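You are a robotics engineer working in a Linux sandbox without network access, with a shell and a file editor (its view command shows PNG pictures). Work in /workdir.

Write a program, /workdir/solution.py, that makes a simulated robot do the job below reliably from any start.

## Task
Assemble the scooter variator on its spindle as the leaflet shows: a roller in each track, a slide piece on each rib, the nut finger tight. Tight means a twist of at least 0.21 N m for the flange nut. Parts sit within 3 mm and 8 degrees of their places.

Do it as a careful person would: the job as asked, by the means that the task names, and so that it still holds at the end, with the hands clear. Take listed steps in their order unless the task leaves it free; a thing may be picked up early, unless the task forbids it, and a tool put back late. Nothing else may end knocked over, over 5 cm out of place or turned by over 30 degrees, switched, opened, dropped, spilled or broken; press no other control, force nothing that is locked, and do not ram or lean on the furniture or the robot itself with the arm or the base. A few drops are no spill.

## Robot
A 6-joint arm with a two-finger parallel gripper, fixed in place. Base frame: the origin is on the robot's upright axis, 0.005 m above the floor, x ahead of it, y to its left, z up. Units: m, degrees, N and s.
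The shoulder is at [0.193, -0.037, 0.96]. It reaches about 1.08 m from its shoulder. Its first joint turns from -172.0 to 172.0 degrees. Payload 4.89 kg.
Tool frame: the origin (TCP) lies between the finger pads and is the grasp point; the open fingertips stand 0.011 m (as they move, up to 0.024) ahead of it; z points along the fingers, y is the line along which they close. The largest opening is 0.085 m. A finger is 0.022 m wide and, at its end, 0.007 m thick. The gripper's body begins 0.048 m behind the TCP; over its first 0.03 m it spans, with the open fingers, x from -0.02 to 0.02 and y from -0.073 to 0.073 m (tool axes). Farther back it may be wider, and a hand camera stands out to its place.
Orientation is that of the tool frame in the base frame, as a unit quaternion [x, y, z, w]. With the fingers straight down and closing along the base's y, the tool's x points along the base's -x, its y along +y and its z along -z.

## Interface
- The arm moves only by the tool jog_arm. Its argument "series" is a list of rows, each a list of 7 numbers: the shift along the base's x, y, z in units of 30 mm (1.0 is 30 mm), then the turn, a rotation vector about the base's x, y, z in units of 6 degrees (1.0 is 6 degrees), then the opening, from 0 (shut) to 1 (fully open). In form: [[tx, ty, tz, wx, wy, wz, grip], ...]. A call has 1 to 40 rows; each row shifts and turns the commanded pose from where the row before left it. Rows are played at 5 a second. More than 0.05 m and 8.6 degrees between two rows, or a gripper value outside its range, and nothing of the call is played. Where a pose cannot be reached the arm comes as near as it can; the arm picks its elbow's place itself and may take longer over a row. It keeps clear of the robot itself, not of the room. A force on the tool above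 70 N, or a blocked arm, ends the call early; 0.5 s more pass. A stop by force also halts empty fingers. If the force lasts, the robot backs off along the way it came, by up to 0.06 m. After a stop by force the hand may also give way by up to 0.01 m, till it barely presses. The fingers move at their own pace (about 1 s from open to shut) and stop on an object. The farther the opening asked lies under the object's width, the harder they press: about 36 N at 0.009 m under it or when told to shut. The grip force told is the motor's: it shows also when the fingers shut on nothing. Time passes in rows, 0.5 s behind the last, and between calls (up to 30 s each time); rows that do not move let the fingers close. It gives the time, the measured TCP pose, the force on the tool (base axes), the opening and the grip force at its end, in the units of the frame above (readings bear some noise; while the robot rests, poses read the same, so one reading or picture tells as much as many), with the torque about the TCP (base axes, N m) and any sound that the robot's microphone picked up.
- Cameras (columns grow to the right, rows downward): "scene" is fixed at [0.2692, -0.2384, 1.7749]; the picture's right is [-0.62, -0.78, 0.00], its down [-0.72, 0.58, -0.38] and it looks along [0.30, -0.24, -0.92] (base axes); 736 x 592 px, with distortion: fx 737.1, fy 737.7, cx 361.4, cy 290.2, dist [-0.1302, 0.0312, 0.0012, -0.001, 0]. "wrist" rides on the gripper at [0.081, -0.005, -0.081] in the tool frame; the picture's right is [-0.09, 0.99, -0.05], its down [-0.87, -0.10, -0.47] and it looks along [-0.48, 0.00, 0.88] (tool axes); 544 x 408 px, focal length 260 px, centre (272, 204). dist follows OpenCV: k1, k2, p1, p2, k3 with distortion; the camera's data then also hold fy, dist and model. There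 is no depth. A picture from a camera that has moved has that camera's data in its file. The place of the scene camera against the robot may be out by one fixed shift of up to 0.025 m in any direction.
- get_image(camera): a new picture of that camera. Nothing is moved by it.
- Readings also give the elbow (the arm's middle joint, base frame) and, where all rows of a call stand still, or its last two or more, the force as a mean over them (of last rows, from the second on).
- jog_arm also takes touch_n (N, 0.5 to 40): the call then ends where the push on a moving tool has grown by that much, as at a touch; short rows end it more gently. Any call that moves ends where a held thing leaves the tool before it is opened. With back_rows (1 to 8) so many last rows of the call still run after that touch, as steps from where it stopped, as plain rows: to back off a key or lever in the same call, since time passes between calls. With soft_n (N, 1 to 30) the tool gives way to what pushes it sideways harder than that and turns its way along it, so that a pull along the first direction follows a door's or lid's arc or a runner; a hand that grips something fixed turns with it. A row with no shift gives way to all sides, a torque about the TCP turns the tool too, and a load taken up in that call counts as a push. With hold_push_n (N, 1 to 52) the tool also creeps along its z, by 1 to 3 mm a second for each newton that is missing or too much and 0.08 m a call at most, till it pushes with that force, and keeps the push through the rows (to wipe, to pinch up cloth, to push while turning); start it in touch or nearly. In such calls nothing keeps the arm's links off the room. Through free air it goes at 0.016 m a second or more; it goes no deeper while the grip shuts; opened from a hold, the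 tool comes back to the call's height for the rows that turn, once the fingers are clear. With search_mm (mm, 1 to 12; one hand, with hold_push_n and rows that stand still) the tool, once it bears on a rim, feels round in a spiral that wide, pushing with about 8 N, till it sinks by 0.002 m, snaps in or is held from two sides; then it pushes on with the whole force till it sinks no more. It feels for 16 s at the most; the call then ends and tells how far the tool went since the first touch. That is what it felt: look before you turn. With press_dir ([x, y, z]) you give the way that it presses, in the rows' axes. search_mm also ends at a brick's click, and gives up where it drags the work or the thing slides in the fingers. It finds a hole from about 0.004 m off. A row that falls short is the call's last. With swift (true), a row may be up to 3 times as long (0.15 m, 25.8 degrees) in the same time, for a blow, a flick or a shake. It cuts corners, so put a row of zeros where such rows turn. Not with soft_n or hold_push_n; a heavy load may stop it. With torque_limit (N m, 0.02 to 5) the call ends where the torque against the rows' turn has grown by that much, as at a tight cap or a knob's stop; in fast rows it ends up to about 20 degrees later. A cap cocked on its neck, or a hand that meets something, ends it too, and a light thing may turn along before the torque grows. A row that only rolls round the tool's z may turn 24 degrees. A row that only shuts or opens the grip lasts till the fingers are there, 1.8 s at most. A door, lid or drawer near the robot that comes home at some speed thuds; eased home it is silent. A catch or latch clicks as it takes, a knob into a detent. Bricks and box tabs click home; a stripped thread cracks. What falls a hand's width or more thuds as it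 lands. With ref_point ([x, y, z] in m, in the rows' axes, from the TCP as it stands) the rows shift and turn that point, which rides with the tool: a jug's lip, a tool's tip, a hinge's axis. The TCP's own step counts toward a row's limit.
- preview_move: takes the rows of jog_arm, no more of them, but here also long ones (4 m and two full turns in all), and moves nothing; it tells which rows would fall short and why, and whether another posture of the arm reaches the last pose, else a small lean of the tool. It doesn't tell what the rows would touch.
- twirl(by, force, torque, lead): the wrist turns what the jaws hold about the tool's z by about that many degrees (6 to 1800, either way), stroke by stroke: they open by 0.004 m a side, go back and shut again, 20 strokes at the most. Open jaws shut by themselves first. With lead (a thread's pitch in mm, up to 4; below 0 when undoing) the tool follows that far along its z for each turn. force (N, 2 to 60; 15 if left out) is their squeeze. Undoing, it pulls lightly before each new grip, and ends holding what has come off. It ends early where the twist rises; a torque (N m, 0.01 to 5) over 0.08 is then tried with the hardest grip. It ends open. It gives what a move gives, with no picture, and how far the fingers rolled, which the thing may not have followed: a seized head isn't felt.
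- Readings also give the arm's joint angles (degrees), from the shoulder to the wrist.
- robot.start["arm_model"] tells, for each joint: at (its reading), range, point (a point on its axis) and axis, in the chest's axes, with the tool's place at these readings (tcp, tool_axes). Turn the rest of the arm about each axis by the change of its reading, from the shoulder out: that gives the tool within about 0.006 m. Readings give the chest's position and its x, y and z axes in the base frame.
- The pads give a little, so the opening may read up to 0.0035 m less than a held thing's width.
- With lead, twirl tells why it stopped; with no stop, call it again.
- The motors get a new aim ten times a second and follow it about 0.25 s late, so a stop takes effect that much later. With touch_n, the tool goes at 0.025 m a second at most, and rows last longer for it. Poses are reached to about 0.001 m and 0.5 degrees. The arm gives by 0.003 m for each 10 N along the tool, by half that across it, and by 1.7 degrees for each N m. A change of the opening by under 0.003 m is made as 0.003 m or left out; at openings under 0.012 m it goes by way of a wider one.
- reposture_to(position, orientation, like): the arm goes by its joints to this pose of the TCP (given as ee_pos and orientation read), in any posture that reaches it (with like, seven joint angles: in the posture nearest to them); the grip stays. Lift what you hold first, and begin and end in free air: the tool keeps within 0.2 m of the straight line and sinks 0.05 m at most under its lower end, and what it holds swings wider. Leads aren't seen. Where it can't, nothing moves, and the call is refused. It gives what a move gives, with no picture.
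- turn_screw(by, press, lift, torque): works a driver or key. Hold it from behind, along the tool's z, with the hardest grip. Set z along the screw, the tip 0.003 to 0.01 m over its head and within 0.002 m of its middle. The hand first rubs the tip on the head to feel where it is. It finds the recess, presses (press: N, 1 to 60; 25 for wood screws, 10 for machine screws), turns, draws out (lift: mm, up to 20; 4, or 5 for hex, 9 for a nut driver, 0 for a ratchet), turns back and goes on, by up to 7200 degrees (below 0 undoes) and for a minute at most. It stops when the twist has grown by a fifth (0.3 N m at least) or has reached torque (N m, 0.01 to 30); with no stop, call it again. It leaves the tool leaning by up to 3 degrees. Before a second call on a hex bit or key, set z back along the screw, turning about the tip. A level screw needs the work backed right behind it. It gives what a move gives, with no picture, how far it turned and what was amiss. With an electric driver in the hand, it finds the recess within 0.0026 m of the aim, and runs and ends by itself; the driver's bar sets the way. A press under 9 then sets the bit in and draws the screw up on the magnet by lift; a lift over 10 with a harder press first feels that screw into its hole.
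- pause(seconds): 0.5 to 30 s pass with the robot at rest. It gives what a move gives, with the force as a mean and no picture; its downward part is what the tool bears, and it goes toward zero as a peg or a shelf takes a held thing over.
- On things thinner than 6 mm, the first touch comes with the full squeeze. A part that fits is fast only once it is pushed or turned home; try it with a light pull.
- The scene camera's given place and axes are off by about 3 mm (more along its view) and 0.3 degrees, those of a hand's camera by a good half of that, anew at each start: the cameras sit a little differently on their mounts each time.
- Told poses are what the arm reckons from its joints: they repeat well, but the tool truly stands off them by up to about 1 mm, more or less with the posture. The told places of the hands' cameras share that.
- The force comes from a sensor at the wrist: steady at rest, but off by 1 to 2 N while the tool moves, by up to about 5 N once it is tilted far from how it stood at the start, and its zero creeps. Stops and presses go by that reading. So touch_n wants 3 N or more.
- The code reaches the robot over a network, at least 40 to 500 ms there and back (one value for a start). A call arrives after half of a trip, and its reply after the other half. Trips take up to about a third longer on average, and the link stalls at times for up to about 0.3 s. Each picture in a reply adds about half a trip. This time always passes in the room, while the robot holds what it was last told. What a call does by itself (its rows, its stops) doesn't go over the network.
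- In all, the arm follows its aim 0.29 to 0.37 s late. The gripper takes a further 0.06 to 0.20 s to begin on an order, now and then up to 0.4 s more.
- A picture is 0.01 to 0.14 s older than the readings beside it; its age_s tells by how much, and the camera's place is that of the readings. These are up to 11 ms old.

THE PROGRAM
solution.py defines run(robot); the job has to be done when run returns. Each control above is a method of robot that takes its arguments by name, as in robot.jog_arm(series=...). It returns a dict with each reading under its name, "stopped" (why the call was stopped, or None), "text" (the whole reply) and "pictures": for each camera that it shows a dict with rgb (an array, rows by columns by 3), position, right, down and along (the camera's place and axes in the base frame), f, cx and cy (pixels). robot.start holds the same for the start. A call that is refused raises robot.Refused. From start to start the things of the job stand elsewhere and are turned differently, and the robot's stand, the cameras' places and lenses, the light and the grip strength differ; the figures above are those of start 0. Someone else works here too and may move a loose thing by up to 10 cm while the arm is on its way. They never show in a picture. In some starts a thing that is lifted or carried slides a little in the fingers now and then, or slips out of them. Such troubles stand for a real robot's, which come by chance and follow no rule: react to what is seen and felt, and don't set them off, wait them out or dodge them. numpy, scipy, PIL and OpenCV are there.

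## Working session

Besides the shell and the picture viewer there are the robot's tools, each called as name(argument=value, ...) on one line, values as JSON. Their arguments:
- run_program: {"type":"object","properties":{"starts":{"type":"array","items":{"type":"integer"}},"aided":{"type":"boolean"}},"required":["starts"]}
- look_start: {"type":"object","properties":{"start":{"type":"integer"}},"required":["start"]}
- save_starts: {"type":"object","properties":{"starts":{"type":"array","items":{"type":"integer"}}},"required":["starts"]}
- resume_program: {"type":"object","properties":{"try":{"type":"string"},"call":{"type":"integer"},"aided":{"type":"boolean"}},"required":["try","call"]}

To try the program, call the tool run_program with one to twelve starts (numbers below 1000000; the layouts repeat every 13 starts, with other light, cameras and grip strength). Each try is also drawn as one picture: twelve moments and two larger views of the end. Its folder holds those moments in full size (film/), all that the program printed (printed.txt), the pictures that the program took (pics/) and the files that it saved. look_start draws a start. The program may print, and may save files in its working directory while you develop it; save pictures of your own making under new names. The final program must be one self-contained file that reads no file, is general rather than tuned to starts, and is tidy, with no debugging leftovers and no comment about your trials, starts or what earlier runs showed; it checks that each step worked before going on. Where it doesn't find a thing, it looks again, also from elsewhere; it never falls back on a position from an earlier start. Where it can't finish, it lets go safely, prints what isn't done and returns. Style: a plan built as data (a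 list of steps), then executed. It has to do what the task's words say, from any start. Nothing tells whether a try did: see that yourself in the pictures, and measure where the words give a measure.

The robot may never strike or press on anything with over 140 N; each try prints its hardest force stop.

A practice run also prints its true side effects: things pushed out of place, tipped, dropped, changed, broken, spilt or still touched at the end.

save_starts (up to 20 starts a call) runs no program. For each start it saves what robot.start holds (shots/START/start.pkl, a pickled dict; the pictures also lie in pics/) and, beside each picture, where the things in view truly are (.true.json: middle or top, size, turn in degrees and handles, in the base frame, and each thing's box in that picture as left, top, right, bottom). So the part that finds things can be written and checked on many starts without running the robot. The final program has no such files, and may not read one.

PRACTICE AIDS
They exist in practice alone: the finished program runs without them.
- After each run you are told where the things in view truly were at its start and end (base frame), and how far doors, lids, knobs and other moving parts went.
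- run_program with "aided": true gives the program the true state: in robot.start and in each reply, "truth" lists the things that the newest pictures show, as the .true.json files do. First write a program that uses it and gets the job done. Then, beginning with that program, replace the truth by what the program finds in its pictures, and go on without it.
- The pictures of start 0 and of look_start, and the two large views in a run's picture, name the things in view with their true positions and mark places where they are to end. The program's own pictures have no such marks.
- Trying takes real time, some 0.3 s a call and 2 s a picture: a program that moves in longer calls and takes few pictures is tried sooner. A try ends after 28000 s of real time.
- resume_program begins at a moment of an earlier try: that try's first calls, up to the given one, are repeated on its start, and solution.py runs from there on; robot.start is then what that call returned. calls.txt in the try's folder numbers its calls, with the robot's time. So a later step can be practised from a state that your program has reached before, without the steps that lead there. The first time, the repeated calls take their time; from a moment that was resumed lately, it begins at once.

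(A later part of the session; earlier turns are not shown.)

```bash
cd /workdir && cat src/e_bench.py src/f_grips.py
```

```text
# ------------------------------------------------------------------ the bench and what lies on it

GLIMPSED, FOUND = 0.42, 0.55          # qualities of a fit: worth a closer look, and convincing
LOOSE = dict(shift=(3, 3, 2), twist=(5, 5, 10))


class Chart:
    """Top-down maps of the bench round the spindle, drawn from several views."""
    CELL, CORNER, SIZE = 1.25, np.array([-380.0, -320.0]), (760, 500)

    def __init__(self, frame, views):
        self.frame, self.views, self.edge_maps = frame, views, {}

    def place(self, row, column, height=0.0):
        u, v, height = np.broadcast_arrays(column * self.CELL, row * self.CELL, height)
        return self.frame.to_world(np.stack([u, v, height], -1) + [*self.CORNER, 0])

    def draw(self, height, feature):
        """A feature of the pictures, laid on the plane at that height; steep views count most."""
        cells = np.float32([[0, 0], [1, 0], [0, 1]])
        rows, columns = np.mgrid[:self.SIZE[1]:10, :self.SIZE[0]:10] + 5
        total, weight = 0.0, 1e-3
        for view in self.views:
            origin, right, up = view.camera.to_local(self.place(cells[:, 1], cells[:, 0], height))
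            lens = np.array([[view.focal[0], 0, view.middle[0]], [0, view.focal[1], view.middle[1]], UP])
            image, free = (cv2.warpPerspective(source, lens @ np.c_[right - origin, up - origin, origin],
                                               self.SIZE, flags=cv2.INTER_LINEAR | cv2.WARP_INVERSE_MAP)
                           for source in (view.rgb, view.free))
            sight = view.camera.p - self.place(rows, columns, height)
            steep = unit(sight)[..., 2] ** 5 * (sight @ view.camera.axes[:, 2] < 0)
            share = np.float32(cv2.resize(steep, self.SIZE) * cv2.erode(free, np.ones((7, 7))))[..., None]
            total, weight = total + share * np.atleast_3d(feature(np.float32(image))), weight + share
        return np.squeeze(total / weight)

    def edges(self, height):
        def directions(rgb):
            image = cv2.GaussianBlur(rgb @ CHANNELS.T, (0, 0), 0.6)
            return edge_field(cv2.Scharr(image, -1, 1, 0) / 32, cv2.Scharr(image, -1, 0, 1) / 32)

        height = 2.5 * round(height / 2.5)
        if height not in self.edge_maps:
            self.edge_maps[height] = self.draw(height, directions)
        return self.edge_maps[height]

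    def outline(self, points, normals, height):
        """How well a level outline matches the edges, for each place of its origin."""
        half = int(abs(points).max() / self.CELL) + 2
        kernel = np.zeros((2 * half + 1, 2 * half + 1, 2), np.float32)
        (x, y), cells = normals.T[:2], np.round(points / self.CELL).astype(int) + half
        np.add.at(kernel, (cells[:, 1], cells[:, 0]), np.c_[x * x - y * y, 2 * x * y] / len(points))
        return sum(cv2.filter2D(self.edges(height)[..., i], -1, kernel[..., i],
                                borderType=cv2.BORDER_CONSTANT) for i in (0, 1))

    def blobs(self, height, tone, radius):
        """How much a round patch stands out from its surroundings."""
        image = self.draw(height, tone)
        return ring_mean(image, 0, radius / self.CELL) - ring_mean(image, 2.2 * radius / self.CELL,
                                                                   3 * radius / self.CELL)

    def oddness(self):
        """How much each place differs from its surroundings, whatever lies there."""
        return np.linalg.norm(self.blobs(10, lambda rgb: np.log(rgb + 12) @ (CHANNELS.T * np.float32([1, 3, 3])), 8), axis=2)

    def signs(self, kind, scale, lift):
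        """How much each place looks like such a part, lying lift above the bench."""
        if kind is ROLLER:
            return self.blobs(lift + 10, lambda rgb: np.maximum(
                np.log((rgb[..., 1] + 12) / (np.maximum(rgb[..., 0], rgb[..., 2]) + 12)), 0), 5)
        if kind is SLIDER:
            image = self.draw(lift + 12, lambda rgb: rgb.min(2))
            speck = cv2.morphologyEx(image, cv2.MORPH_TOPHAT, np.ones((19, 19)))
            return ring_mean(speck, 0, 4 / self.CELL) - ring_mean(speck, 12 / self.CELL, 16 / self.CELL)
        out = np.array([heading(a) for a in range(0, 360, 3)])
        return np.mean([self.outline(out * r * scale, out, z * scale + lift) for r, z in kind.rings], 0)


def find_board(chart):
    edges = BOARD.edges
    at, = peaks(chart.outline(edges[:, :2], np.cross(edges[:, 3:6], UP), 10), 1, 1)
    return fit(Part(BOARD, Pose(chart.place(*at), chart.frame.axes), 1.0), chart.views, growth=0.02)


def find_leaflet(chart):
    """The leaflet as a slab that leans back from its foot, and the two ends of that foot."""
    white = chart.draw(3, lambda rgb: rgb.min(2))
    white[:int((90 - chart.CORNER[1]) / chart.CELL)] = 0
    sheet = cv2.morphologyEx(np.uint8(white > 0.65 * np.percentile(white, 98)), cv2.MORPH_OPEN, np.ones((5, 25)))
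    columns = np.flatnonzero(sheet.any(0))
    if len(columns) < 80:
        return [], []
    foot = chart.place(sheet.argmax(0)[columns], columns)
    dx, dy, x, y = cv2.fitLine(np.float32(foot[:, :2]), cv2.DIST_L1, 0, 0.01, 0.01).ravel()
    along = np.array([dx, dy, 0]) * np.sign(np.array([dx, dy, 0]) @ chart.frame.axes[:, 0])
    edge = Pose([x, y, chart.frame.p[2]], turn(UP * bearing(along)))
    spread = edge.to_local(foot)
    left, right = np.percentile(spread[abs(spread[:, 1]) <= np.median(abs(spread[:, 1])) + 5, 0], (0, 100))
    slab = edge @ Pose([(left + right) / 2, 0, 0], turn(-EX * 30)) @ Pose([0, 60, -10])
    return [Solid(slab, 340, 0, ((right - left) / 2 + 10, 60))], [edge.to_world(EX * x) for x in (left, right)]


def find_rack(chart):
    """The rack beside the bench, as a wall through the near face of its blue post."""
    ground = chart.place(*np.mgrid[:chart.SIZE[1]:2, :chart.SIZE[0]:2])
    blue, seen = 0, 1
    for view, height in itertools.product(chart.views, range(0, 260, 40)):
        pixels = view.project(ground + UP * height)
        rgb, free = sample(view.rgb, pixels).astype(int), sample(view.free, pixels, cv2.INTER_NEAREST) > 0
        blue, seen = blue + (free & (rgb[..., 2] > 1.5 * rgb[..., 0] + 5)), seen + free
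    post = chart.frame.to_local(ground[(blue > 0.7 * seen) & (seen > 4)])
    post = post[abs(post[:, 0]) > 2 * BASE_HALF]
    if len(post) < 20:
        return []
    face = post[abs(post[:, 0]).argsort()[2]]
    return [block((200, 400), -100, 900, face[:2] + [200 * np.sign(face[0]), 370]).placed(chart.frame, 1)]


class Bench:
    """What is known of the workplace: the fixed things, the loose parts and the fitted ones."""

    def __init__(self, base, views):
        self.base, self.scale = base, base.scale
        self.frame = Pose(base.pose.p, turn(UP * base.pose.yaw))
        self.loose, self.fitted = [], []
        chart = Chart(self.frame, views)
        board, (leaflet, leaflet_foot) = find_board(chart), find_leaflet(chart)
        self.walls = leaflet + find_rack(chart)
        self.fixed = [base, board] if board.quality > FOUND else [base]
        self.top = block((2000, 2000), -200, 0).placed(self.frame, 1)
        self.footprints = [*leaflet_foot, *np.vstack([part.hull() for part in self.fixed])]

    def things(self, but=None):
        return [part for part in self.fixed + self.fitted + self.loose if part is not but]

    def solids(self, but=None):
        return [solid for part in self.things(but) for solid in part.solids()]

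    def obstacles(self, but=None):
        return self.solids(but) + self.walls + [self.top]

    def mounted(self, kind):
        return [part for part in self.fitted if part.kind is kind]

    def ground(self, point, but=None):
        """The spot on which a part would rest there."""
        column = np.array([[*point[:2], self.frame.p[2] + z] for z in np.arange(0, 100, 0.2)])
        inside = np.any([solid.distance(column) <= 0 for part in self.things(but) if part.kind.large
                         for solid in part.solids()], 0)
        return column[max(np.flatnonzero(inside), default=0)]

    def bedded(self, washer):
        """The washer as it would rest there on the fixed things: pictures tell its height and lean less well."""
        spots = np.vstack([COMPASS * radius for radius in np.linspace(7, WASHER.radius, 5) * self.scale])
        heights = [self.ground(washer.pose.p + spot, washer)[2] for spot in spots]
        x, y, z = linprog(UP, -(spots + UP), np.negative(heights), bounds=(None, None)).x
        return washer.at(Pose([*washer.pose.p[:2], z + WASHER.high * self.scale], swing(UP, unit(np.array([-x, -y, 1])))))

    def recognise(self, kind, point, views, reach=5.0, but=None):
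        """The best explanation of the views by such a part, lying anyhow near the point."""
        return best_fit(ways_to_lie(kind, self.scale, self.ground(point, but)), views, reach,
                        self.solids(but), **LOOSE)

    def take_stock(self, views, wanted):
        """Finds the loose parts anew; wanted tells how many there are of each kind."""
        chart, self.loose = Chart(self.frame, views), []
        kinds = [kind for kind in (PULLEY, PLATE, ROLLER, BUSH, NUT, WASHER, SLIDER) if wanted[kind]]
        on_stack = np.linalg.norm(chart.place(*np.indices(chart.SIZE[::-1])) - self.frame.p, axis=2) < 46
        stack = self.ground(self.frame.to_world(EX * 26))[2] - self.frame.p[2]
        for kind in kinds:
            signs = np.where(on_stack, chart.signs(kind, self.scale, stack),
                             np.max([chart.signs(kind, self.scale, lift) for lift in (0, 5, 10)], 0))
            self._gather(kind, wanted[kind], chart, peaks(signs, 11 / chart.CELL, wanted[kind] + 7))
        for kind in kinds:
            if sum(part.kind is kind for part in self.loose) < wanted[kind]:
                self._gather(kind, wanted[kind], chart, peaks(chart.oddness(), 15 / chart.CELL, 40))
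        self.footprints += [part.centre() for part in self.loose]
        print("stock", [(p.kind.name[:6], round(p.quality, 2)) for p in self.loose if p.quality < 0.6], len(self.loose), "of", sum(wanted.values()))  #DBG

    def _gather(self, kind, count, chart, cells):
        """Examines the places in turn, and adds the best finds until there are count such parts."""
        def taken(point, parts):
            return any(solid.distance(point) < (-1 if part.kind.large else 2)
                       or (apart(point, part.centre()) < 8 and part.kind is not BOARD)
                       for part in parts for solid in part.solids())

        count -= sum(part.kind is kind for part in self.loose)
        found = []
        for cell in cells:
            spot = self.ground(chart.place(*cell))
            views = sorted((view for view in chart.views if view.shows(spot + UP * 8)[0]),
                           key=lambda view: np.linalg.norm((view.camera.p - spot) * [1.5, 1.5, 1]))[:5]
            if len(views) < 2 or taken(spot + UP * 4, self.things()):
                continue
            part = self.recognise(kind, spot, views)
            if part.quality > GLIMPSED and not taken(part.centre(), self.things()):
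                rivals = [other for other in found if taken(part.centre(), [other])]
                if all(part.quality > other.quality for other in rivals):
                    found = [other for other in found if other not in rivals] + [part]
            if sum(part.quality > FOUND for part in found) >= count:
                break
        self.loose += sorted(found, key=lambda part: -part.quality)[:count]

    def free_spots(self, part):
        """Clear places on the bench top for a part, the roomiest and nearest first."""
        known = cv2.convexHull(np.float32(self.footprints)[:, :2].copy())
        spots = self.frame.to_world([[u, v, 0] for u in range(-300, 400, 15) for v in range(-240, 240, 15)])
        inside = np.array([cv2.pointPolygonTest(known, spot[:2].tolist(), True) for spot in spots])
        room = np.min([solid.distance(spots + UP * 2) for solid in self.solids() + self.walls], 0) - part.kind.radius
        merit = (np.minimum(room, 35) + 0.6 * np.minimum(inside, 50)
                 - 0.03 * np.linalg.norm(spots - part.centre(), axis=1))
        return [spots[i] for i in np.argsort(-merit) if inside[i] > 5 and room[i] > 4]


# ------------------------------------------------------------------ grips

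# Tilts of the hand about the line along which it closes; the camera's side sinks at those below zero.
# Taken at one end of this range and set down at the other, a part tips onto its next face.
TILTS = (-35, -20, -10, 0, 10, 20, 33, 48)
SHIFTS = (0, -4, 4, -7, 7)


def slot_evidence(slider, views, screens):
    """How plainly the views show the dark slot where this pose has it: at +x and underneath."""
    hx, _, hz = SLIDER_HALF
    faces = ((EX, [[hx, 0, z] for z in np.linspace(1.2 - hz, SLOT_TOP - 1.2, 6)]),
             (-UP, [[x, 0, -hz] for x in np.linspace(-1.5, hx - 1, 6)]))
    evidence = 0.0
    for normal, marks in faces:
        darkness, weight = 0.0, 0.15
        for view in views:
            slot, *legs = (slider.pose.to_world((marks + EY * y) * slider.scale) for y in (0, -3.2, 3.2))
            facing = unit(view.camera.p - slot[0]) @ slider.pose.axes @ normal
            if facing > 0.3 and view.shows(slot).all() and not hidden(slot, view.camera.p, screens).any():
                light = np.minimum(*(view.colours(leg).mean(1) for leg in legs))
                darkness += facing ** 2 * np.mean(1 - view.colours(slot).mean(1) / np.maximum(light, 1))
                weight += facing ** 2
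        evidence += darkness / weight
    return evidence


def lies_right(part):
    """Whether the part lies on the face on which it is fitted."""
    upward = part.upmost() @ part.pose.axes[:, 2]
    if part.kind is ROLLER:
        return abs(upward) < 0.5
    return (abs(upward) if part.kind in (BUSH, WASHER) else upward) > 0.5


def squared(held):
    """A part in the tool frame, as the pads set it straight when they close on its flat sides."""
    if held.kind is ROLLER:
        outward = -EX * np.copysign(1, held.pose.p[0])
        return held.at(Pose(held.pose.p, np.c_[outward, -UP, np.cross(UP, outward)]))
    if held.kind is SLIDER:
        return held.turned(swing(held.pose.axes[:, 1], EY * np.sign(held.pose.axes[1, 1])))
    return held


@dataclass
class Grip:
    cost: float
    axes: np.ndarray          # of the tool
    shift: float              # of the pads' middle from the part's, along the tool's x
    bite: float               # how far the fingertips go down over the part
    up: np.ndarray            # the direction in the part that is to be up when it is set down
    final: bool               # whether the part can be fitted from this grip
    tool: Pose = None
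    opening: float = None     # on the way down


def washer_grips(washer):
    """So thin a part is pinched with both fingertips on the ground, best where they get under it."""
    return [Grip(abs(shift) + 12 * (not deeper), downward(yaw), shift, WASHER.bite + deeper, UP, True)
            for yaw in range(0, 360, 5) for shift in SHIFTS for deeper in (1.0, 0)]


def grip_options(part):
    """Ways to hold a part: to fit it, to tip it onto another face, or just to move it."""
    kind, up, axis = part.kind, part.upmost(), part.pose.axes[:, 2]
    level, on_end, right = swing(UP, up), abs(up @ axis) > 0.5, lies_right(part)
    square = bearing(level.T @ (part.pose.axes[:, 0] if on_end else axis))
    options, rims = washer_grips(part) if kind is WASHER else [], part.solids()[-1].rims()
    for yaw, tilt in itertools.product(range(0, 360, 15), TILTS):
        skew, crosswise = 0.0, False
        if kind is NUT and on_end:
            skew = abs(wrap(yaw - 90, 60))
        elif kind is SLIDER or not on_end:
            skew = abs(wrap(yaw, 90))
            crosswise = (abs(wrap(yaw, 180)) > 45) != (kind is ROLLER)
        axes = level @ downward(square + yaw) @ turn(EY * tilt)
        cost, then_up = 0.5 * skew + 0.4 * abs(90 - angle_between(axes[:, 1], UP)), up
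        if right:
            cost += 0.4 * abs(tilt)
            if not (skew or crosswise or kind is WASHER) and (kind is ROLLER or not tilt):
                options += [Grip(cost, axes, shift, kind.bite, up, True) for shift in {kind.offset, -kind.offset}]
            cost += 30
        elif tilt in (TILTS[0], TILTS[-1]):
            then_up = turn(axes[:, 1] * np.copysign(np.ptp(TILTS), tilt)) @ up
            if not on_end and (abs(then_up @ axis) if kind is BUSH else then_up @ axis) < 0.9:
                continue
            cost += skew
        else:
            cost += 0.4 * abs(tilt) + 40 + 10 * crosswise
        bite = kind.bite if right and not (tilt or kind is ROLLER) else np.ptp(rims @ up) / 2 + 3.5
        options += [Grip(cost + 1.2 * abs(shift), axes, shift, bite, then_up, False) for shift in SHIFTS]
    return options


def placed_grip(part, grip, gap, obstacles):
    """The grip with the tool's pose and opening, as deep as the obstacles allow, or None."""
    rims, axes = part.solids()[-1].rims(), grip.axes
    opening = np.ptp((rims if lies_right(part) else part.hull()) @ axes[:, 1]) + 2 * gap
    depth = grip.bite * part.scale - np.ptp(rims @ part.upmost()) / 2
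    tool = Pose(rims.mean(0) + axes @ [grip.shift, 0, depth - tip_reach(np.ptp(rims @ axes[:, 1]))], axes)
    fingers = tool.to_world(np.vstack([finger_points(opening), swept_tips(opening, opening - 2 * gap)]))
    spare, most = (0.1, 0.6) if part.kind is WASHER and grip.final else (0.9, min(0.7 * (grip.bite - 3), 7))
    for lift in np.linspace(0, most, 7):
        room = clearance(fingers + UP * lift, obstacles, 2)
        if room >= spare:
            return replace(grip, tool=tool.shifted(UP * lift), opening=opening)
        if room + most - lift < spare:
            break
    return None
```

```bash
cd /workdir && cat src/g_hand.py
```

```text
# ------------------------------------------------------------------ looking, picking and carrying

HOVER = 45.0                  # how far the hand rises from a grip before it moves sideways
EMPTY = 2.0                   # the opening under which shut fingers hold nothing


class Retry(Exception):
    """This attempt came to nothing; another one may do."""


class Handler:
    """Moves the hand about the bench: looks at parts, picks them up and sets them down."""

    def __init__(self, arm, bench):
        self.arm, self.bench, self.links = arm, bench, arm.links
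        self.held = None              # the part in the fingers, in the tool frame
        self.blocked = []             # tool poses at or under which the hand met something

    def shape(self, *openings):
        """Points on the hand and its load, in the tool frame."""
        return np.vstack([BODY_POINTS, *map(finger_points, openings), *([self.held.hull()] if self.held else [])])

    def room(self, tool, points, obstacles, enough=10.0):
        """How far those points of the hand, and the wrist, would be from the obstacles."""
        wrist = clearance(self.links.wrist_points(tool), obstacles, enough + WRIST_RADIUS) - WRIST_RADIUS
        return clearance(tool.to_world(points), obstacles, wrist)

    def travel(self, goal, opening=None):
        """Goes to the goal from above, by the lowest way that clears everything."""
        arm, frame, obstacles = self.arm, self.bench.frame, self.bench.obstacles()
        start, points = arm.aim, self.shape(arm.opening, arm.opening if opening is None else opening)

        def raised(pose, height):
            lowest = pose.to_world(points)[:, 2].min() - frame.p[2]
            return self.links.nearest(pose.shifted(UP * max(0, height - lowest)))

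        def ways():
            for height in (45, 65, 90, 115, 140):
                yield [raised(start, height), raised(goal, height)]
            front = frame.to_world([60, -110, 0])
            for height in (55, 115, 160):
                yield [raised(pose, height) for pose in (start, Pose(front, start.axes), Pose(front, goal.axes), goal)]

        rated = []
        for way in ways():
            poses = [pose for a, b in zip(way, way[1:]) for pose in arm.way(a, b, 10)]
            rated.append((sum((10 - self.room(pose, points, obstacles)) ** 3 for pose in poses), way))
            if rated[-1][0] < 10:
                break
        way = min(rated, key=lambda pair: pair[0])[1]
        if min(r for r, _ in rated) > 200: print("tight way", [round(r) for r, _ in rated])  #DBG
        if arm.move(*way, goal, opening=opening, pace=25 if self.held else 40):
            if self.held:
                self.check_load()
            print("travel stopped", arm.reading["text"][-300:])  #DBG
            self.blocked.append(goal)
            arm.back_off()
            raise Retry("the arm was stopped on its way")

    def viewpoint(self, part, yaw, slant):
        """A free pose from which the camera sees the part toward yaw, slant off the vertical."""
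        centre, points, obstacles = part.centre(), self.shape(FULL_OPENING), self.bench.obstacles()
        axes = self.links.nearest(Pose(centre + UP * 60, downward(yaw))).axes
        lowest = max(part.hull()[:, 2].max() - centre[2] + 118, 3.6 * part.kind.radius)
        for height, back in itertools.product(lowest + np.arange(0, 100, 15), (0, 25, 50)):
            eye = centre + UP * height + axes[:, 0] * (height * np.tan(np.radians(slant)) + back)
            tool = self.links.nearest(Pose(eye - axes @ self.arm.mount.p, axes))
            if self.room(tool, points, obstacles) >= 9.9 and not self.was_blocked(tool):
                return tool
        return None

    def look_at(self, part, yaw, slants=(0, 36)):
        views = []
        for slant in slants:
            tool = self.viewpoint(part, yaw, slant)
            if tool is not None:
                self.travel(tool, FULL_OPENING)
                views.append(self.arm.look())
        return views

    def look_closely(self, part, yaw, slants=(0, 36)):
        """Views of a part that lie far enough apart to tell its height."""
        views = self.look_at(part, yaw, slants)
        outward = bearing(part.centre() - self.links.shoulder)
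        for other in (outward, outward + 50, outward - 50):
            if any(apart(a.camera.p, b.camera.p) > 55 for a, b in itertools.combinations(views, 2)):
                break
            views += self.look_at(part, other, (36,))
        return views

    def inspect(self, part):
        """Measures a loose part from close by; False if it is not where it was seen."""
        grip = self.choose_grip(part)
        yaw = lean_and_yaw(grip.tool.axes)[1] if grip else bearing(part.centre() - self.links.shoulder)
        views, screens = self.look_closely(part, yaw), self.bench.solids(part)
        found = best_fit([part], views, 5, screens, **LOOSE)
        if found.quality < 0.75:
            found = max(found, self.bench.recognise(part.kind, part.centre(), views, 12, part),
                        key=lambda guess: guess.quality)
        print("inspect", part.kind.name, [v.index for v in views], "q %.2f" % found.quality, "moved", found.centre() - part.centre(), "foot %.1f" % (found.foot() - self.bench.frame.p[2]), "lean %.1f" % angle_between(found.upmost(), UP), "tilt %.0f" % found.pose.tilt)  #DBG
        _mark("inspect", found, views)  #DBG
        if part.kind is SLIDER and found.quality > GLIMPSED:
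            found = self.find_slot(found, views, screens)
        if found.quality < GLIMPSED or (views[-1].shows(found.centre())[0] and rate(found, views[-1:]) < 0.15):
            return False
        level, height = (self.bench.bedded(found), 0.01) if part.kind is WASHER else (found.levelled(), 1)
        level = fit(level, views, screens, shift=(1, 1, height), spans=(1.5, 1, 1))
        if part.kind is WASHER: print("  bedded", level.pose.p - found.pose.p, level.upmost() @ self.bench.frame.axes, found.upmost() @ self.bench.frame.axes, "%.2f" % level.quality, self.bench.fixed[-1].pose.to_local(level.pose.p))  #DBG
        if level.quality > found.quality - 0.07:
            found = level
        else: print("  not level", "%.2f" % level.quality)  #DBG
        part.pose, part.quality = found.pose, found.quality
        return True

    def find_slot(self, slider, views, screens):
        """Turns a slide piece's pose to where its slot is seen, looking from more sides if need be."""
        flat = [axis * sign for axis in slider.pose.axes.T[[0, 2]] for sign in (1, -1) if abs(axis[2]) < 0.7]
        sides = sorted((bearing(-face) for face in flat),
                       key=lambda yaw: -abs(wrap(yaw - lean_and_yaw(self.arm.aim.axes)[1])))
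        while True:
            turned = [slider.at(slider.pose @ Pose([0, 0, 0], turn(axis * 180))) for axis in (0 * EX, EX, EY, UP)]
            evidence = np.array([slot_evidence(guess, views, screens) for guess in turned])
            print("  slot", evidence, [v.index for v in views])  #DBG
            second, best = np.sort(evidence)[-2:]
            if best - max(second, 0) > 0.1 or not sides:
                return fit(turned[evidence.argmax()], views, screens, **LOOSE)
            views += self.look_at(slider, sides.pop(0), (42,))
            slider = fit(slider, views, screens, **LOOSE)

    def choose_grip(self, part, seats=None, expected=()):
        """The best grip that the arm reaches with the hand clear; final only if a seat can be reached with it."""
        obstacles = [*self.bench.obstacles(part), *expected]
        near = [solid for solid in obstacles if solid.distance(part.centre()) < 130]
        second_best = None
        for option in sorted(grip_options(part),
                             key=lambda g: g.cost + 0.03 * abs(self.links.roll(Pose(part.pose.p, g.axes)))):
            if second_best and not option.final:
                break
            if not self.links.reaches(Pose(part.centre() - option.axes[:, 2] * 22 + UP * HOVER, option.axes)):
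                continue
            grip = next(filter(None, (placed_grip(part, option, gap, near) for gap in (4.0, 2.5, 1.3))), None)
            if grip and self.allows(grip.tool, obstacles):
                if not grip.final or seats is None or self.aims(part.at(grip.tool.inverse() @ part.pose), seats):
                    return grip
                second_best = second_best or replace(grip, final=False)
        return second_best

    def allows(self, tool, obstacles):
        """Whether the arm can come down to the pose, with the wrist not leaning out beside the work."""
        frame, above = self.bench.frame, tool.shifted(UP * HOVER)
        known = frame.to_local(np.vstack([*self.bench.footprints, tool.p]))[:, 0]
        wrist = frame.to_local(self.links.wrist_joints(tool)[0])[0]
        return (known.min() - 20 < wrist < known.max() + 20 and self.links.reaches(tool) and self.links.reaches(above)
                and self.room(tool, BODY_POINTS, obstacles) > 6 and not self.was_blocked(above))

    def was_blocked(self, tool):
        return any(np.linalg.norm(tool.p - other.p) < 3 and np.linalg.norm(rotvec_of(tool.axes @ other.axes.T)) < 20
                   for other in self.blocked)

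    def aims(self, held, seats):
        """The seats that the arm can bring a held part to, the most comfortable first."""
        tools = [(seat @ squared(held).pose.inverse(), seat) for seat in seats]
        return [seat for tool, seat in sorted(tools, key=lambda pair: abs(self.links.roll(pair[0])))
                if tool.axes[2, 2] < -0.9 and self.links.reaches(tool.shifted(UP * HOVER))]

    def pick(self, part, grip):
        """Takes the part with that grip, and sees how it sits in the fingers."""
        arm = self.arm
        lowest = grip.tool.to_world(finger_points(grip.opening))[:, 2].min()
        print("pick", part.kind.name, "final", grip.final, "lean", lean_and_yaw(grip.tool.axes)[0].round(), "roll %.0f" % self.links.roll(grip.tool), "open %.1f" % grip.opening, "tips %.1f" % (lowest - self.bench.frame.p[2]))  #DBG
        self.travel(grip.tool.shifted(UP * HOVER), grip.opening)
        arm.grip(grip.opening)
        arm.settle(grip.tool.shifted(UP * (part.solids()[-1].rims()[:, 2].max() - lowest + 4)), 0.5)
        left = arm.lower(grip.tool.p[2])
        if left > (1.5 if part.kind is WASHER else 2.5):
            self.blocked.append(grip.tool.shifted(UP * HOVER))
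            arm.rise(HOVER)
            raise Retry("the fingers met something on the way down")
        if arm.reading["stopped"]:
            arm.rise(0.3)
        width = arm.squeeze()
        if width < EMPTY:
            self.release(grip.opening)
            raise Retry("the fingers closed on nothing")
        self.bench.loose.remove(part)
        view = arm.look()
        guess = part.at(part.pose.shifted(-view.tool.axes[:, 1] * view.tool.to_local(part.centre())[1]))
        frame = downward(lean_and_yaw(view.tool.axes)[1])
        seen = fit(guess, [view], self.bench.solids(), (2, 0.3, 0.05), (0.01, 0.01, 3), frame=frame)
        self.held = part.at(view.tool.inverse() @ seen.pose)
        if grip.final:
            self.held = squared(self.held)
        print("  left %.1f width %.1f" % (left, width), "view", view.index, "q %.2f" % seen.quality, "before", view.tool.to_local(part.centre()), "after", self.held.centre(), "dyaw %.1f" % wrap(seen.pose.yaw - part.pose.yaw))  #DBG
        _mark("pick", seen, [view])  #DBG
        arm.rise(HOVER)
        self.check_load()

    def check_load(self):
        if self.arm.opening < EMPTY:
            print("LOST", self.arm.reading["stopped"], self.arm.reading["clock"], self.bench.frame.to_local(self.arm.pose.p))  #DBG
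            self.held = None
            raise Retry("the part slipped out of the fingers")

    def check_hold(self):
        """Looks whether the held part has slid in the fingers, and notes where it is; returns the view."""
        self.check_load()
        view = self.arm.look()
        before = self.held.at(view.tool @ self.held.pose)
        now = max((fit(before.at(before.pose.shifted(-UP * sunk)), [view], frame=view.tool.axes,
                       shift=(0.7, 0.2, 2), twist=(0.01, 3, 2)) for sunk in (0, 2.5, 5)),
                  key=lambda part: part.quality)
        moved = np.median(np.linalg.norm(view.project(now.hull()) - view.project(before.hull()), axis=1))
        slid = moved > 1.5 and now.quality > max(rate(before, [view]) + 0.08, GLIMPSED)
        print("  in hand", view.index, view.tool.to_local(now.centre()) - self.held.centre(), rotvec_of(now.pose.axes @ before.pose.axes.T) @ view.tool.axes, "q %.2f %.2f" % (rate(before, [view]), now.quality), "px %.1f open %.1f" % (moved, self.arm.opening), "SLID" if slid else "")  #DBG
        _mark("hold", now, [view])  #DBG
        if slid:
            self.held = now.at(view.tool.inverse() @ now.pose)
        return view

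    def release(self, opening=None, rise=HOVER):
        self.arm.grip(opening or self.arm.opening + 7)
        self.held = None
        self.arm.rise(rise)

    def parking(self, level):
        """Places for the held part, lying like that, with the tool's pose for each; the best first."""
        bench, fingers = self.bench, finger_points(self.arm.opening + 8)
        for spot, spin in itertools.product(bench.free_spots(level)[:200], sorted(range(-180, 180, 30), key=abs)):
            part = level.turned(turn(UP * spin)).resting(spot)
            tool = part.pose @ self.held.pose.inverse()
            tool = tool.shifted(UP * max(-0.7, spot[2] + 0.6 - tool.to_world(fingers)[:, 2].min()))
            if (self.links.slack(Pose(spot + UP * 90, downward(0))) > 35 and abs(self.links.roll(tool)) < 150
                    and self.allows(tool, bench.obstacles())
                    and clearance(tool.to_world(fingers), bench.solids() + bench.walls) > 5):
                yield part.levelled().resting(spot), tool

    def set_down(self, up=None):
        """Puts the held part down where it is easy to take, with up (in the tool frame) upward."""
        arm = self.arm
        now = self.held.at(arm.pose @ self.held.pose)
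        level = now.levelled() if up is None else now.turned(swing(arm.pose.axes @ up, UP))
        for part, tool in self.parking(level):
            grip = self.choose_grip(part)
            if grip and (grip.final or grip.up[2] < 0.5):
                self.travel(tool.shifted(UP * HOVER))
                self.check_load()
                arm.move(tool.shifted(UP * 10), pace=12)
                arm.lower(tool.p[2], pace=2)
                left = arm.pose.p[2] - tool.p[2]  #DBG
                print("  set down", self.bench.frame.to_local(part.centre()), "left %.1f" % left, "lean", lean_and_yaw(tool.axes)[0].round(), "drop %.1f" % (self.held.at(arm.pose @ self.held.pose).foot() - part.foot()))  #DBG
                self.release()
                part.quality = 1.0
                self.bench.loose.append(part)
                return part
        raise Failed("there is no free spot for the " + level.kind.name)
```

```bash
cd /workdir && cat src/h_job.py; cat dev/tail_common.py
```

```text
# ------------------------------------------------------------------ the job

BENCH_HEIGHT = 745.0          # usual height of a workbench; only where the search begins
SURVEY = ((260, -150), (260, 0), (75, 0), (75, -150), (-110, -150), (-110, 0))
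ATTEMPTS = 8
NUT_PITCH = 1.25
NUT_TORQUE, PROOF_TORQUE = 0.32, 0.25     # N m; the task asks for 0.21
# Places to try a slide piece at, outward and sideways from its seat on the rib and in the notch.
ASTRIDE = ((-1.3, 0), (-1.6, 0.35), (-1.6, -0.35), (-2.8, 0), (-2, 0.7), (-2, -0.7), (-4, 0), (-2, 1.1), (-2, -1.1))
INTO_NOTCH = ((0, 0), (0.6, 0), (0.3, 0.5), (0.3, -0.5), (1.4, 0), (0.8, 1), (0.8, -1), (2.4, 0))


class Job:
    def __init__(self, robot, parts_list):
        self.robot, self.parts_list = robot, parts_list
        self.arm = Arm(robot)
        self.bench = self.hand = self.spindle = None

    # -- finding the work

    def find_work(self):
        """Finds the spindle, calibrates the hand camera on it and takes stock of the parts."""
        arm = self.arm
        base, views = self.find_spindle()
        over = base.pose.to_world(UP * 145)
        facing = arm.links.facing(Pose(over, arm.aim.axes))
        for roll in (-135, -45, 45, 135):
            arm.move(arm.links.nearest(Pose(over, downward(facing + roll))))
            views.append(arm.look())
        base = fit(base, views, shift=(5, 5, 5), growth=0.03, mount=arm.mount,
                   spans=(6, 5, 4, 3, 3, 2, 2, 1.5, 1.5, 1))
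        error = self.touch_spindle(base, facing)
        arm.mount.p = arm.mount.p - UP * error
        base.pose = base.pose.shifted(UP * error)
        self.spindle = fit(base, views[-4:], twist=(0.3, 0.3, 1), spans=(1.5, 1, 1)).pose
        print("base", base.pose.p, "scale %.4f q %.2f dz %.2f" % (base.scale, base.quality, error), "spindle top", self.spindle.to_world(UP * 96) - base.pose.to_world(UP * 96), "tilt %.2f" % self.spindle.tilt)  #DBG
        self.bench = Bench(base, views)
        self.hand = Handler(arm, self.bench)
        self.bench.take_stock(views, self.missing())
        _after_survey(self)  #DBG

    def find_spindle(self):
        """The spindle base, roughly from the scene camera and then from the hand's, with those views."""
        arm, home = self.arm, self.arm.aim
        for lift in (0, 60, 120):
            arm.move(arm.links.nearest(Pose([*arm.aim.p[:2], home.p[2]], arm.aim.axes)), home.shifted(UP * lift))
            scene = View(self.robot.get_image(camera="scene")["pictures"]["scene"])
            rough = find_base(scene, BENCH_HEIGHT)
            print("rough q %.2f" % rough.quality)  #DBG
            if rough.quality < 0.3:
                continue
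            u, v, height = rough.pose.to_local(home.p)
            arm.move(arm.links.nearest(Pose(rough.pose.to_world([max(u, 75), v, max(height, 260)]), home.axes)))
            views = self.overview(rough.pose)
            sight = rough.pose.p - scene.camera.p
            base = best_fit([rough.at(rough.pose.shifted(sight / sight[2] * dz)) for dz in range(-40, 41, 4)],
                            views, 45, step=1.5, shift=(5, 5, 5), growth=0.03)
            if base.quality > 0.25:
                return base, views
        raise Failed("the spindle was not found")

    def touch_spindle(self, base, yaw):
        """How much higher the spindle's end is to the touch than it looks."""
        arm = self.arm
        top = Pose(base.pose.to_world(UP * (SPINDLE_TOP * base.scale + tip_reach(0))), downward(yaw))
        arm.move(top.shifted(UP * 25), opening=0)
        arm.move(top.shifted(UP * 8), rest=1)
        error = arm.lower(top.p[2] - 10, force=3, pace=1) - 10
        touched = arm.reading["stopped"]
        arm.rise(30)
        if not touched:
            raise Failed("the spindle is not where it was seen")
        return error

    def overview(self, frame):
        views = []
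        for u, v in SURVEY:
            self.arm.move(self.arm.links.nearest(Pose(frame.to_world([u, v, 215]), downward(frame.yaw + 90))),
                          opening=FULL_OPENING)
            views.append(self.arm.look())
        return views

    def missing(self):
        return {kind: count - len(self.bench.mounted(kind)) for kind, count in self.parts_list.items()}

    def look_again(self):
        arm, frame = self.arm, self.bench.frame
        self.hand.travel(arm.links.nearest(Pose(frame.to_world([*SURVEY[0], 215]), downward(frame.yaw + 90))))
        self.bench.take_stock(self.overview(frame), self.missing())

    # -- fetching

    def fetch(self, kind, seats):
        """Gets a part of this kind into the hand, held so that it can go into one of the seats."""
        hand, part = self.hand, None
        for _ in range(8):
            part = part or self.choose(kind, seats)
            if part is None or not hand.inspect(part):
                part = None
                self.look_again()
                continue
            burden = self.lying_on(part)
            if burden:
                if hand.inspect(burden):
                    self.move_aside(burden, hand.choose_grip(burden))
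                else:
                    self.look_again()
                part = None
                continue
            grip = hand.choose_grip(part, seats)
            if grip and grip.final:
                return hand.pick(part, grip)
            part = self.move_aside(part, grip)
        raise Failed(f"no {kind.name} could be found and taken")

    def clear_base(self):
        """Moves aside the parts that would be hard to take once the variator stands beside them."""
        bench, hand = self.bench, self.hand
        variator = cylinder(PULLEY.radius, 0, SPINDLE_TOP - 12).placed(bench.frame, bench.scale)
        for part in [part for part in bench.loose if variator.distance(part.centre()) < 45]:
            grip = hand.choose_grip(part, expected=[variator])
            if not (grip and grip.final):
                if not hand.inspect(part):
                    raise Retry(f"the {part.kind.name} is not where it was seen")
                self.move_aside(part, hand.choose_grip(part))

    def choose(self, kind, seats):
        """The loose part of this kind that is easiest to take."""
        parts, awkward = sorted((p for p in self.bench.loose if p.kind is kind), key=lambda p: -p.quality), []
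        for part in parts if len(parts) > 1 else []:
            grip = self.hand.choose_grip(part, seats)
            if grip and grip.final:
                return part
            awkward += [part] if grip else []
        return next(iter(awkward + parts), None)

    def lying_on(self, part):
        return next((other for other in self.bench.loose if part.kind.large and not other.kind.large
                     and apart(other.centre(), part.centre()) < part.kind.radius * part.scale + 5), None)

    def move_aside(self, part, grip):
        if grip is None:
            raise Failed(f"the {part.kind.name} lies where the fingers cannot take it")
        self.hand.pick(part, grip)
        return self.hand.set_down(grip.up @ grip.tool.axes)

    # -- seats

    def on_spindle(self, height, yaws=range(0, 360, 15)):
        return [Pose(self.spindle.to_world(UP * height * self.bench.scale), turn(UP * yaw)) for yaw in yaws]

    def height_of(self, kind):
        """How high the top of a fitted part is on the spindle, at nominal size."""
        part, = self.bench.mounted(kind)
        return self.spindle.to_local(part.pose.p)[2] / part.scale + kind.high

    def bush_seats(self):
        return either_way(self.on_spindle(DISC_TOP), BUSH, self.bench.scale)

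    def pulley_seats(self):
        return self.on_spindle(self.height_of(BUSH) - BUSH.high, self.rib_bearing() + np.array([0, 120, 240]))

    def rib_bearing(self):
        """One rib points to the front, as in the leaflet's view from above."""
        return self.bench.frame.yaw - 90

    def roller_seats(self):
        pulley, = self.bench.mounted(PULLEY)
        seats = [pulley.pose @ Pose((heading(yaw) * ROLLER_AT + UP * (TRACK_FLOOR + ROLLER_RADIUS)) * pulley.scale,
                                    turn(UP * yaw) @ LYING) for yaw in range(30, 360, 60)]
        return self.vacant(seats, ROLLER)

    def plate_seats(self):
        pulley, = self.bench.mounted(PULLEY)
        return self.on_spindle(self.height_of(BUSH), pulley.pose.yaw + np.array([0, 120, 240]))

    def slider_seats(self):
        pulley, = self.bench.mounted(PULLEY)
        seats = [pulley.pose @ Pose((heading(yaw) * SLIDER_AT + UP * (RIB_TOP - SLOT_TOP)) * pulley.scale, turn(UP * yaw))
                 for yaw in (0, 120, 240)]
        return self.vacant(seats, SLIDER)

    def washer_seats(self):
        return either_way(self.on_spindle(self.height_of(PLATE) - WASHER.low), WASHER, self.bench.scale)

    def nut_seats(self):
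        return self.on_spindle(self.height_of(WASHER))

    def vacant(self, seats, kind):
        return [seat for seat in seats if all(apart(seat.p, part.pose.p) > 12 for part in self.bench.mounted(kind))]

    # -- fitting

    def follow_stack(self, views, screens=()):
        """Measures anew where the pulley and the plate are: they turn freely and have play."""
        bench = self.bench
        for part in bench.mounted(PLATE) + bench.mounted(PULLEY):
            turns = range(-12, 13, 2)
            if part.kind is PULLEY and bench.mounted(SLIDER):
                turns = [wrap(bench.mounted(PLATE)[0].pose.yaw - part.pose.yaw, 120)]
            above = [bench.base] + bench.fitted[bench.fitted.index(part) + 1:]
            seen = best_fit([part.turned(turn(UP * by)) for by in turns], views, 1.2,
                            [*screens, *(solid for other in above for solid in other.solids())],
                            keep=2, shift=(1, 1, 0.01), twist=(0.01, 0.01, 3))
            print("    ", part.kind.name[-6:], self.spindle.to_local(seen.pose.p)[:2], "%.1f" % wrap(seen.pose.yaw - self.rib_bearing(), 120), "q %.2f" % seen.quality)  #DBG
            if seen.quality > GLIMPSED:
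                part.pose = seen.pose

    def true_up(self, play):
        """Turns and centres the pulley by its hub, if it has wandered."""
        arm, (pulley,) = self.arm, self.bench.mounted(PULLEY)
        offset = self.spindle.to_local(pulley.pose.p) * [1, 1, 0] @ self.spindle.axes.T
        twist = wrap(pulley.pose.yaw - self.rib_bearing(), 120)
        if abs(twist) < 3.5 and np.linalg.norm(offset) < play:
            return
        print("true up", offset, "%.1f" % twist)  #DBG
        width, facing = 2 * HUB_RADIUS * pulley.scale, arm.links.facing(Pose(pulley.pose.p, downward(0)))
        yaw = facing + wrap(bearing(offset) + 90 - facing, 180)
        hub = pulley.pose.to_world(UP * (HUB_TOP * pulley.scale - 4 + tip_reach(width))) - offset
        self.hand.travel(Pose(hub + UP * HOVER, downward(yaw)), width + 9)
        arm.settle(Pose(hub + UP * 7, downward(yaw)), (0.6, 0.2))
        if arm.lower(hub[2]) < 1.5:
            arm.squeeze()
            arm.move(Pose(arm.aim.p, downward(yaw - twist)), pace=1)
        self.hand.release(width + 9)
        self.follow_stack([arm.look()])

    def hover(self, seats, height):
        """Brings the held part that far over a seat, and sees how both stand there; returns the seat."""
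        hand = self.hand
        seat = next(iter(hand.aims(hand.held, seats())), None)
        if seat is None:
            raise Retry("no seat can be reached with this grip")
        hand.travel(self.tool_at(seat).shifted(UP * (height + 12)))
        view = hand.check_hold()
        self.follow_stack([view], hand.held.at(view.tool @ hand.held.pose).solids())
        seat = nearest_seat(seats(), seat)
        if angle_between(self.tool_at(seat).axes[:, 2], -UP) > 12:
            raise Retry("the part has turned in the fingers")
        return seat

    def tool_at(self, seat):
        """The tool's pose when the held part is in the seat."""
        return seat @ squared(self.hand.held).pose.inverse()

    def over_spindle(self, seats):
        """Holds the part just over the spindle's end; returns its seat."""
        top = self.spindle.to_world(UP * SPINDLE_TOP * self.bench.scale)
        way = top[2] - self.hand.held.at(seats()[0]).foot()
        seat = self.hover(seats, way)
        self.arm.settle(self.tool_at(seat).shifted([*(top - seat.p)[:2], way + 3]), 0.3)
        print("  over", self.arm.pose.p - self.tool_at(seat).p, "roll %.0f" % self.arm.links.roll(self.arm.pose), "lean", lean_and_yaw(self.tool_at(seat).axes)[0])  #DBG
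        return seat

    def bear_down(self, seat, force=4.0):
        """Lowers the held part until it bears; returns how far it still is from the seat."""
        left = self.arm.lower(self.tool_at(seat).p[2] - 4, force) - 4
        self.hand.check_load()
        print("  bears, left %.2f" % left, (self.arm.pose.p - self.tool_at(seat).p) @ seat.axes, (self.arm.reading["stopped"] or "")[:30])  #DBG
        return left

    def slide_on(self, seats):
        """Threads the held part onto the spindle, feeling round wherever it catches on a rim."""
        seat = self.over_spindle(seats)
        for _ in range(4):
            if self.bear_down(seat) < (10 if self.hand.held.kind in (BUSH, PULLEY) else 3.5):
                return self.let_go(seat)
            self.arm.move(rest=3, hold_push_n=8, search_mm=3)
            print("  search", self.arm.pose.p - self.tool_at(seat).p, self.arm.reading["stopped"])  #DBG
            self.hand.check_hold()
        self.arm.rise(self.way_clear() + 25)
        raise Retry("the part did not go down the spindle")

    def lay_in_track(self, seats):
        """Lowers the roller between the walls at a track's upper end, from where it rolls home.

        Farther in, the hub and the ribs leave the fingers no room.
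        """
        arm, hand, (pulley,) = self.arm, self.hand, self.bench.mounted(PULLEY)

        def upper_end(seat):
            """Where the roller is when the fingertips rest on the pulley's rim."""
            rim = pulley.pose.p + (heading(seat.yaw) * RAMP_AT + UP * RIM_TOP) * pulley.scale
            return Pose(rim - UP * (hand.held.pose.p[2] - tip_reach(arm.opening)), seat.axes)

        place = self.hover(lambda: [upper_end(seat) for seat in seats()], 10)
        for aside in (0, 0.7, -0.7, 0):
            arm.settle(self.tool_at(place).shifted(place.axes[:, 2] * aside + UP * 6), (0.6, 0.25))
            if self.bear_down(place, 3) < 1.7:
                break
        arm.rise(0.7)
        self.let_go(place, 3.4)
        return nearest_seat(seats(), place)

    def set_on_rib(self, seats):
        """Sets the slide piece astride its rib, and leads it from there into the plate's notch."""
        scale = self.bench.scale
        entry = (SLIDER_HALF[2] + SLOT_TOP) * scale
        seat = self.hover(seats, entry)
        plate, = self.bench.mounted(PLATE)
        notch = seat.to_local(plate.pose.p + heading(seat.yaw + wrap(plate.pose.yaw - seat.yaw, 120)) * SLIDER_AT * scale)
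        print("  notch off", notch[:2])  #DBG
        left = self.try_places(seat, ASTRIDE, entry + 1.5, entry - 2)
        self.try_places(seat, notch[:2] + INTO_NOTCH, left, 3)
        return self.let_go(seat)

    def try_places(self, seat, places, left, depth):
        """Lowers the held part at one place after another, until less than depth is left to go."""
        for x, y in places:
            if left < depth:
                break
            self.arm.rise(1)
            self.arm.settle(self.tool_at(seat).shifted(seat.axes @ [x, y, left + 1]), (0.3, 0.15))
            left = self.bear_down(seat, 3)
            if left > depth:
                self.hand.check_hold()
                left = self.arm.pose.p[2] - self.tool_at(seat).p[2]
        if left > depth:
            self.arm.rise(self.way_clear())
            raise Retry("the part did not go into its seat")
        return left

    def screw_on(self, seats):
        """Sets the nut on the thread's end and runs it down."""
        seat = self.over_spindle(seats)
        self.bear_down(seat)
        for _ in range(8):
            stopped = self.arm.twirl(NUT_TORQUE, NUT_PITCH)
            print("  twirl", self.arm.pose.p - self.tool_at(seat).p, stopped, self.arm.reading["fingers rolled"], "roll %.0f" % self.arm.links.roll(self.arm.pose))  #DBG
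            if stopped and self.resists(PROOF_TORQUE):
                return self.let_go(seat)
        self.let_go(seat)
        raise Failed("the nut did not get tight")

    def resists(self, torque):
        """Whether the nut between the open fingers withstands that twist."""
        arm, opening = self.arm, self.arm.opening
        arm.squeeze()
        start, before = arm.aim, arm.reading["wrist_torque"][2]
        stopped = arm.move(Pose(start.p, turn(-UP * 9) @ start.axes), pace=0.25, torque_limit=torque)
        print("  proof", stopped, before, arm.reading["wrist_torque"], "turned %.1f" % rotvec_of(arm.pose.axes @ start.axes.T)[2], "open %.1f" % arm.opening)  #DBG
        arm.grip(opening)
        return bool(stopped)

    def way_clear(self):
        """How far the hand has to rise for the fingertips to clear the spindle."""
        return max(25, self.spindle.to_world(UP * (SPINDLE_TOP * self.bench.scale + 42))[2] - self.arm.aim.p[2])

    def let_go(self, seat, gap=7):
        self.hand.release(self.arm.opening + gap, self.way_clear())
        return seat

    def confirm(self, kind, seat):
        """Looks whether such a part sits in the seat, from up to three sides, and if so counts it as fitted."""
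        bench, links = self.bench, self.arm.links
        part, screens = Part(kind, seat, bench.scale), [s for p in [bench.base] + bench.fitted for s in p.solids()]
        guesses = [part.turned(turn(UP * by)) for by in (range(0, 60, 10) if kind is NUT else (0,))]
        if kind is ROLLER:
            guesses += [part.at(seat.shifted(UP * 2)).turned(turn(seat.axes[:, 0] * by)) for by in (-60, -30, 30, 60)]
        facing, outward = links.facing(self.arm.aim), bearing(seat.p - self.spindle.p)
        sides = sorted(facing + np.array([0, 60, -60, 120, -120]),
                       key=lambda yaw: abs(yaw - facing - links.roll(self.arm.aim)))
        if kind is ROLLER:
            sides = [yaw for yaw in sides if abs(wrap(yaw - outward)) < 135]
        for yaw in sides[:3]:
            views = self.hand.look_closely(part, yaw, (30, 0))
            seen = best_fit(guesses, views, 3, screens, keep=5, **LOOSE)
            self.follow_stack(views, seen.solids())
            off, lean = seen.centre() - part.centre(), angle_between(seen.upmost(), UP)
            seated = seen.quality > FOUND and np.hypot(*off[:2]) < 4 and abs(off[2]) < 2.2 and lean < 8
            print("  confirm", "OK" if seated else "BAD", kind.name[-6:], [v.index for v in views], "q %.2f" % seen.quality, off, "lean %.1f" % lean, "r %.1f z %.1f" % (apart(self.spindle.p, seen.pose.p) / bench.scale, self.spindle.to_local(seen.pose.p)[2] / bench.scale), "t", self.arm.reading["clock"])  #DBG
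            _mark("confirm", seen, views)  #DBG
            if seated:
                bench.fitted.append(fit(seen.levelled(), views, screens, spans=(1.5, 1, 1)))
                return True
        return False

    def found_in_seat(self, kind, seats):
        """Whether a part that is missing, or was taken for loose, turns out to sit in one of the seats."""
        loose = [part for part in self.bench.loose if part.kind is kind]
        for part in loose:
            seat = nearest_seat(seats, part.pose)
            if np.linalg.norm(part.at(seat).centre() - part.centre()) < 7 and self.confirm(kind, seat):
                self.bench.loose.remove(part)
                return True
        return not loose and any(self.confirm(kind, seat) for seat in seats[:self.missing()[kind]])

    def fit_part(self, kind, seats_of, method):
        """Fetches a part, brings it into one of its seats by that method, and checks it there."""
        seats = partial(seats_of, self)
        if self.found_in_seat(kind, seats()):
            return
        if kind in (ROLLER, PLATE):
            self.true_up(0.6 if kind is PLATE else 3)
        self.fetch(kind, seats())
        if not self.confirm(kind, method(self, seats)):
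            raise Retry("the part does not sit in its seat")

    def withdraw(self):
        """Takes the empty hand away from the work."""
        aside = Pose(self.bench.frame.to_world([75, -150, 215]), downward(lean_and_yaw(self.arm.aim.axes)[1]))
        self.hand.travel(self.arm.links.nearest(aside), FULL_OPENING)

    # -- running the plan

    def do(self, step):
        """Does a step. After a mishap it frees the hand or looks over the bench, and tries again."""
        for attempt in range(ATTEMPTS):
            try:
                if self.hand and self.hand.held:
                    self.hand.set_down()
                elif self.hand and attempt:
                    self.look_again()
                return step.action(self, *step.arguments)
            except Retry as reason:
                print(f"{step.name}: {reason}; trying again")
        raise Failed(f"{ATTEMPTS} attempts came to nothing")


def nearest_seat(seats, pose):
    return min(seats, key=lambda seat: np.linalg.norm(seat.p - pose.p) + np.linalg.norm(seat.axes - pose.axes))


def either_way(seats, kind, scale):
    """The seats, and the same with the part turned end for end."""
    return seats + [seat @ Pose(UP * (kind.low + kind.high) * scale, INVERTED) for seat in seats]


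@dataclass
class Step:
    name: str
    action: callable
    arguments: tuple = ()


def fitting(name, kind, seats, method, count=1):
    return [Step(name.format(number + 1), Job.fit_part, (kind, seats, method)) for number in range(count)]


PLAN = [
    Step("find the spindle and the parts", Job.find_work),
    Step("clear the spindle base", Job.clear_base),
    *fitting("drive bush onto the spindle", BUSH, Job.bush_seats, Job.slide_on),
    *fitting("sliding pulley over the bush", PULLEY, Job.pulley_seats, Job.slide_on),
    *fitting("roller {} into a track", ROLLER, Job.roller_seats, Job.lay_in_track, 6),
    *fitting("ramp plate over the ribs", PLATE, Job.plate_seats, Job.slide_on),
    *fitting("slide piece {} onto a rib", SLIDER, Job.slider_seats, Job.set_on_rib, 3),
    *fitting("thrust washer onto the spindle", WASHER, Job.washer_seats, Job.slide_on),
    *fitting("flange nut on and finger tight", NUT, Job.nut_seats, Job.screw_on),
    Step("take the hand clear", Job.withdraw),
]


def run(robot):
    job = Job(robot, Counter(step.arguments[0] for step in PLAN if step.action is Job.fit_part))
    _JOB.append(job)  #DBG
    for number, step in enumerate(PLAN):
        try:
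            job.do(step)
        except (Failed, robot.Refused) as reason:
            print(f"Stopped: {reason}")
            print("Not done: " + "; ".join(left.name for left in PLAN[number:]))
            if job.hand:
                with suppress(Failed, robot.Refused):
                    job.do(PLAN[-1])
            return
    print("The variator is assembled and its nut is tight.")

# ---------------------------------------------------------------- DEV ONLY
import pickle as _pickle, time as _time, traceback as _tb
np.set_printoptions(suppress=True, linewidth=170, precision=2)
VIEWS = []
_look = Arm.look
def _logged_look(self):
    v = _look(self); v.index = len(VIEWS)
    VIEWS.append(dict(rgb=cv2.imencode('.png', v.rgb)[1], f=float(v.focal[0]), told=(v.told.p, v.told.axes), tool=(v.tool.p, v.tool.axes), opening=self.opening,
                      mount=(self.mount.p, self.mount.axes), clock=self.reading['clock'], truth=self.reading.get('truth')))
    return v
Arm.look = _logged_look
def _dump(**extra):
    _pickle.dump(dict(views=VIEWS, **extra), open('views.pkl', 'wb'))
_JOB = []; MARKS = []; _SETTLE = []
def _mark(tag, part, views):
    MARKS.append((tag, part.kind.name, part.pose.p, part.pose.axes, part.scale, part.quality, [v.index for v in views]))
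def _after_survey(job): pass
_run = run
import builtins as _b
_LOG = []
def print(*a):
    _LOG.append(' '.join(str(x) for x in a))
    if len(a) == 1 and ('Stopped' in str(a[0]) or 'again' in str(a[0])): _b.print(*a)
def run(robot):
    t = _time.time()
    try:
        _run(robot)
    except Exception:
        _LOG.append(_tb.format_exc()); _b.print(_tb.format_exc()[-300:])
    finally:
        job = _JOB[0]; b = job.bench.base if job.bench else None
        _dump(truth=robot.start.get('truth'), marks=MARKS, mount=(job.arm.mount.p, job.arm.mount.axes), **(dict(base=(b.pose.p, b.pose.axes, b.scale)) if b else {}))
        _LOG.append('real %.0f s, cpu %.0f s' % (_time.time() - t, _time.process_time()))
        open('log.txt', 'w').write('\n'.join(_LOG) + '\n')
_ASIDE = [0] * 99
_call = Arm.call
_KEYS = set()
def _logged_call(self, control, aim=None, **a):
    r = _call(self, control, aim, **a)
    if not _KEYS: _KEYS.update(self.reading); _KEYS.update(['mean force', 'fingers rolled', 'strokes', 'truth', 'pictures'])
    for k in [k for k in set(self.reading) - _KEYS if not k.startswith(('stop', 'twirl'))]: print('   NOTE', k, str(self.reading[k])[:120], self.reading['clock'])
    if r and 'as much as was asked' not in r and control != 'twirl': print('   STOP', r[:110], self.reading['clock'])
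    return r
Arm.call = _logged_call
```

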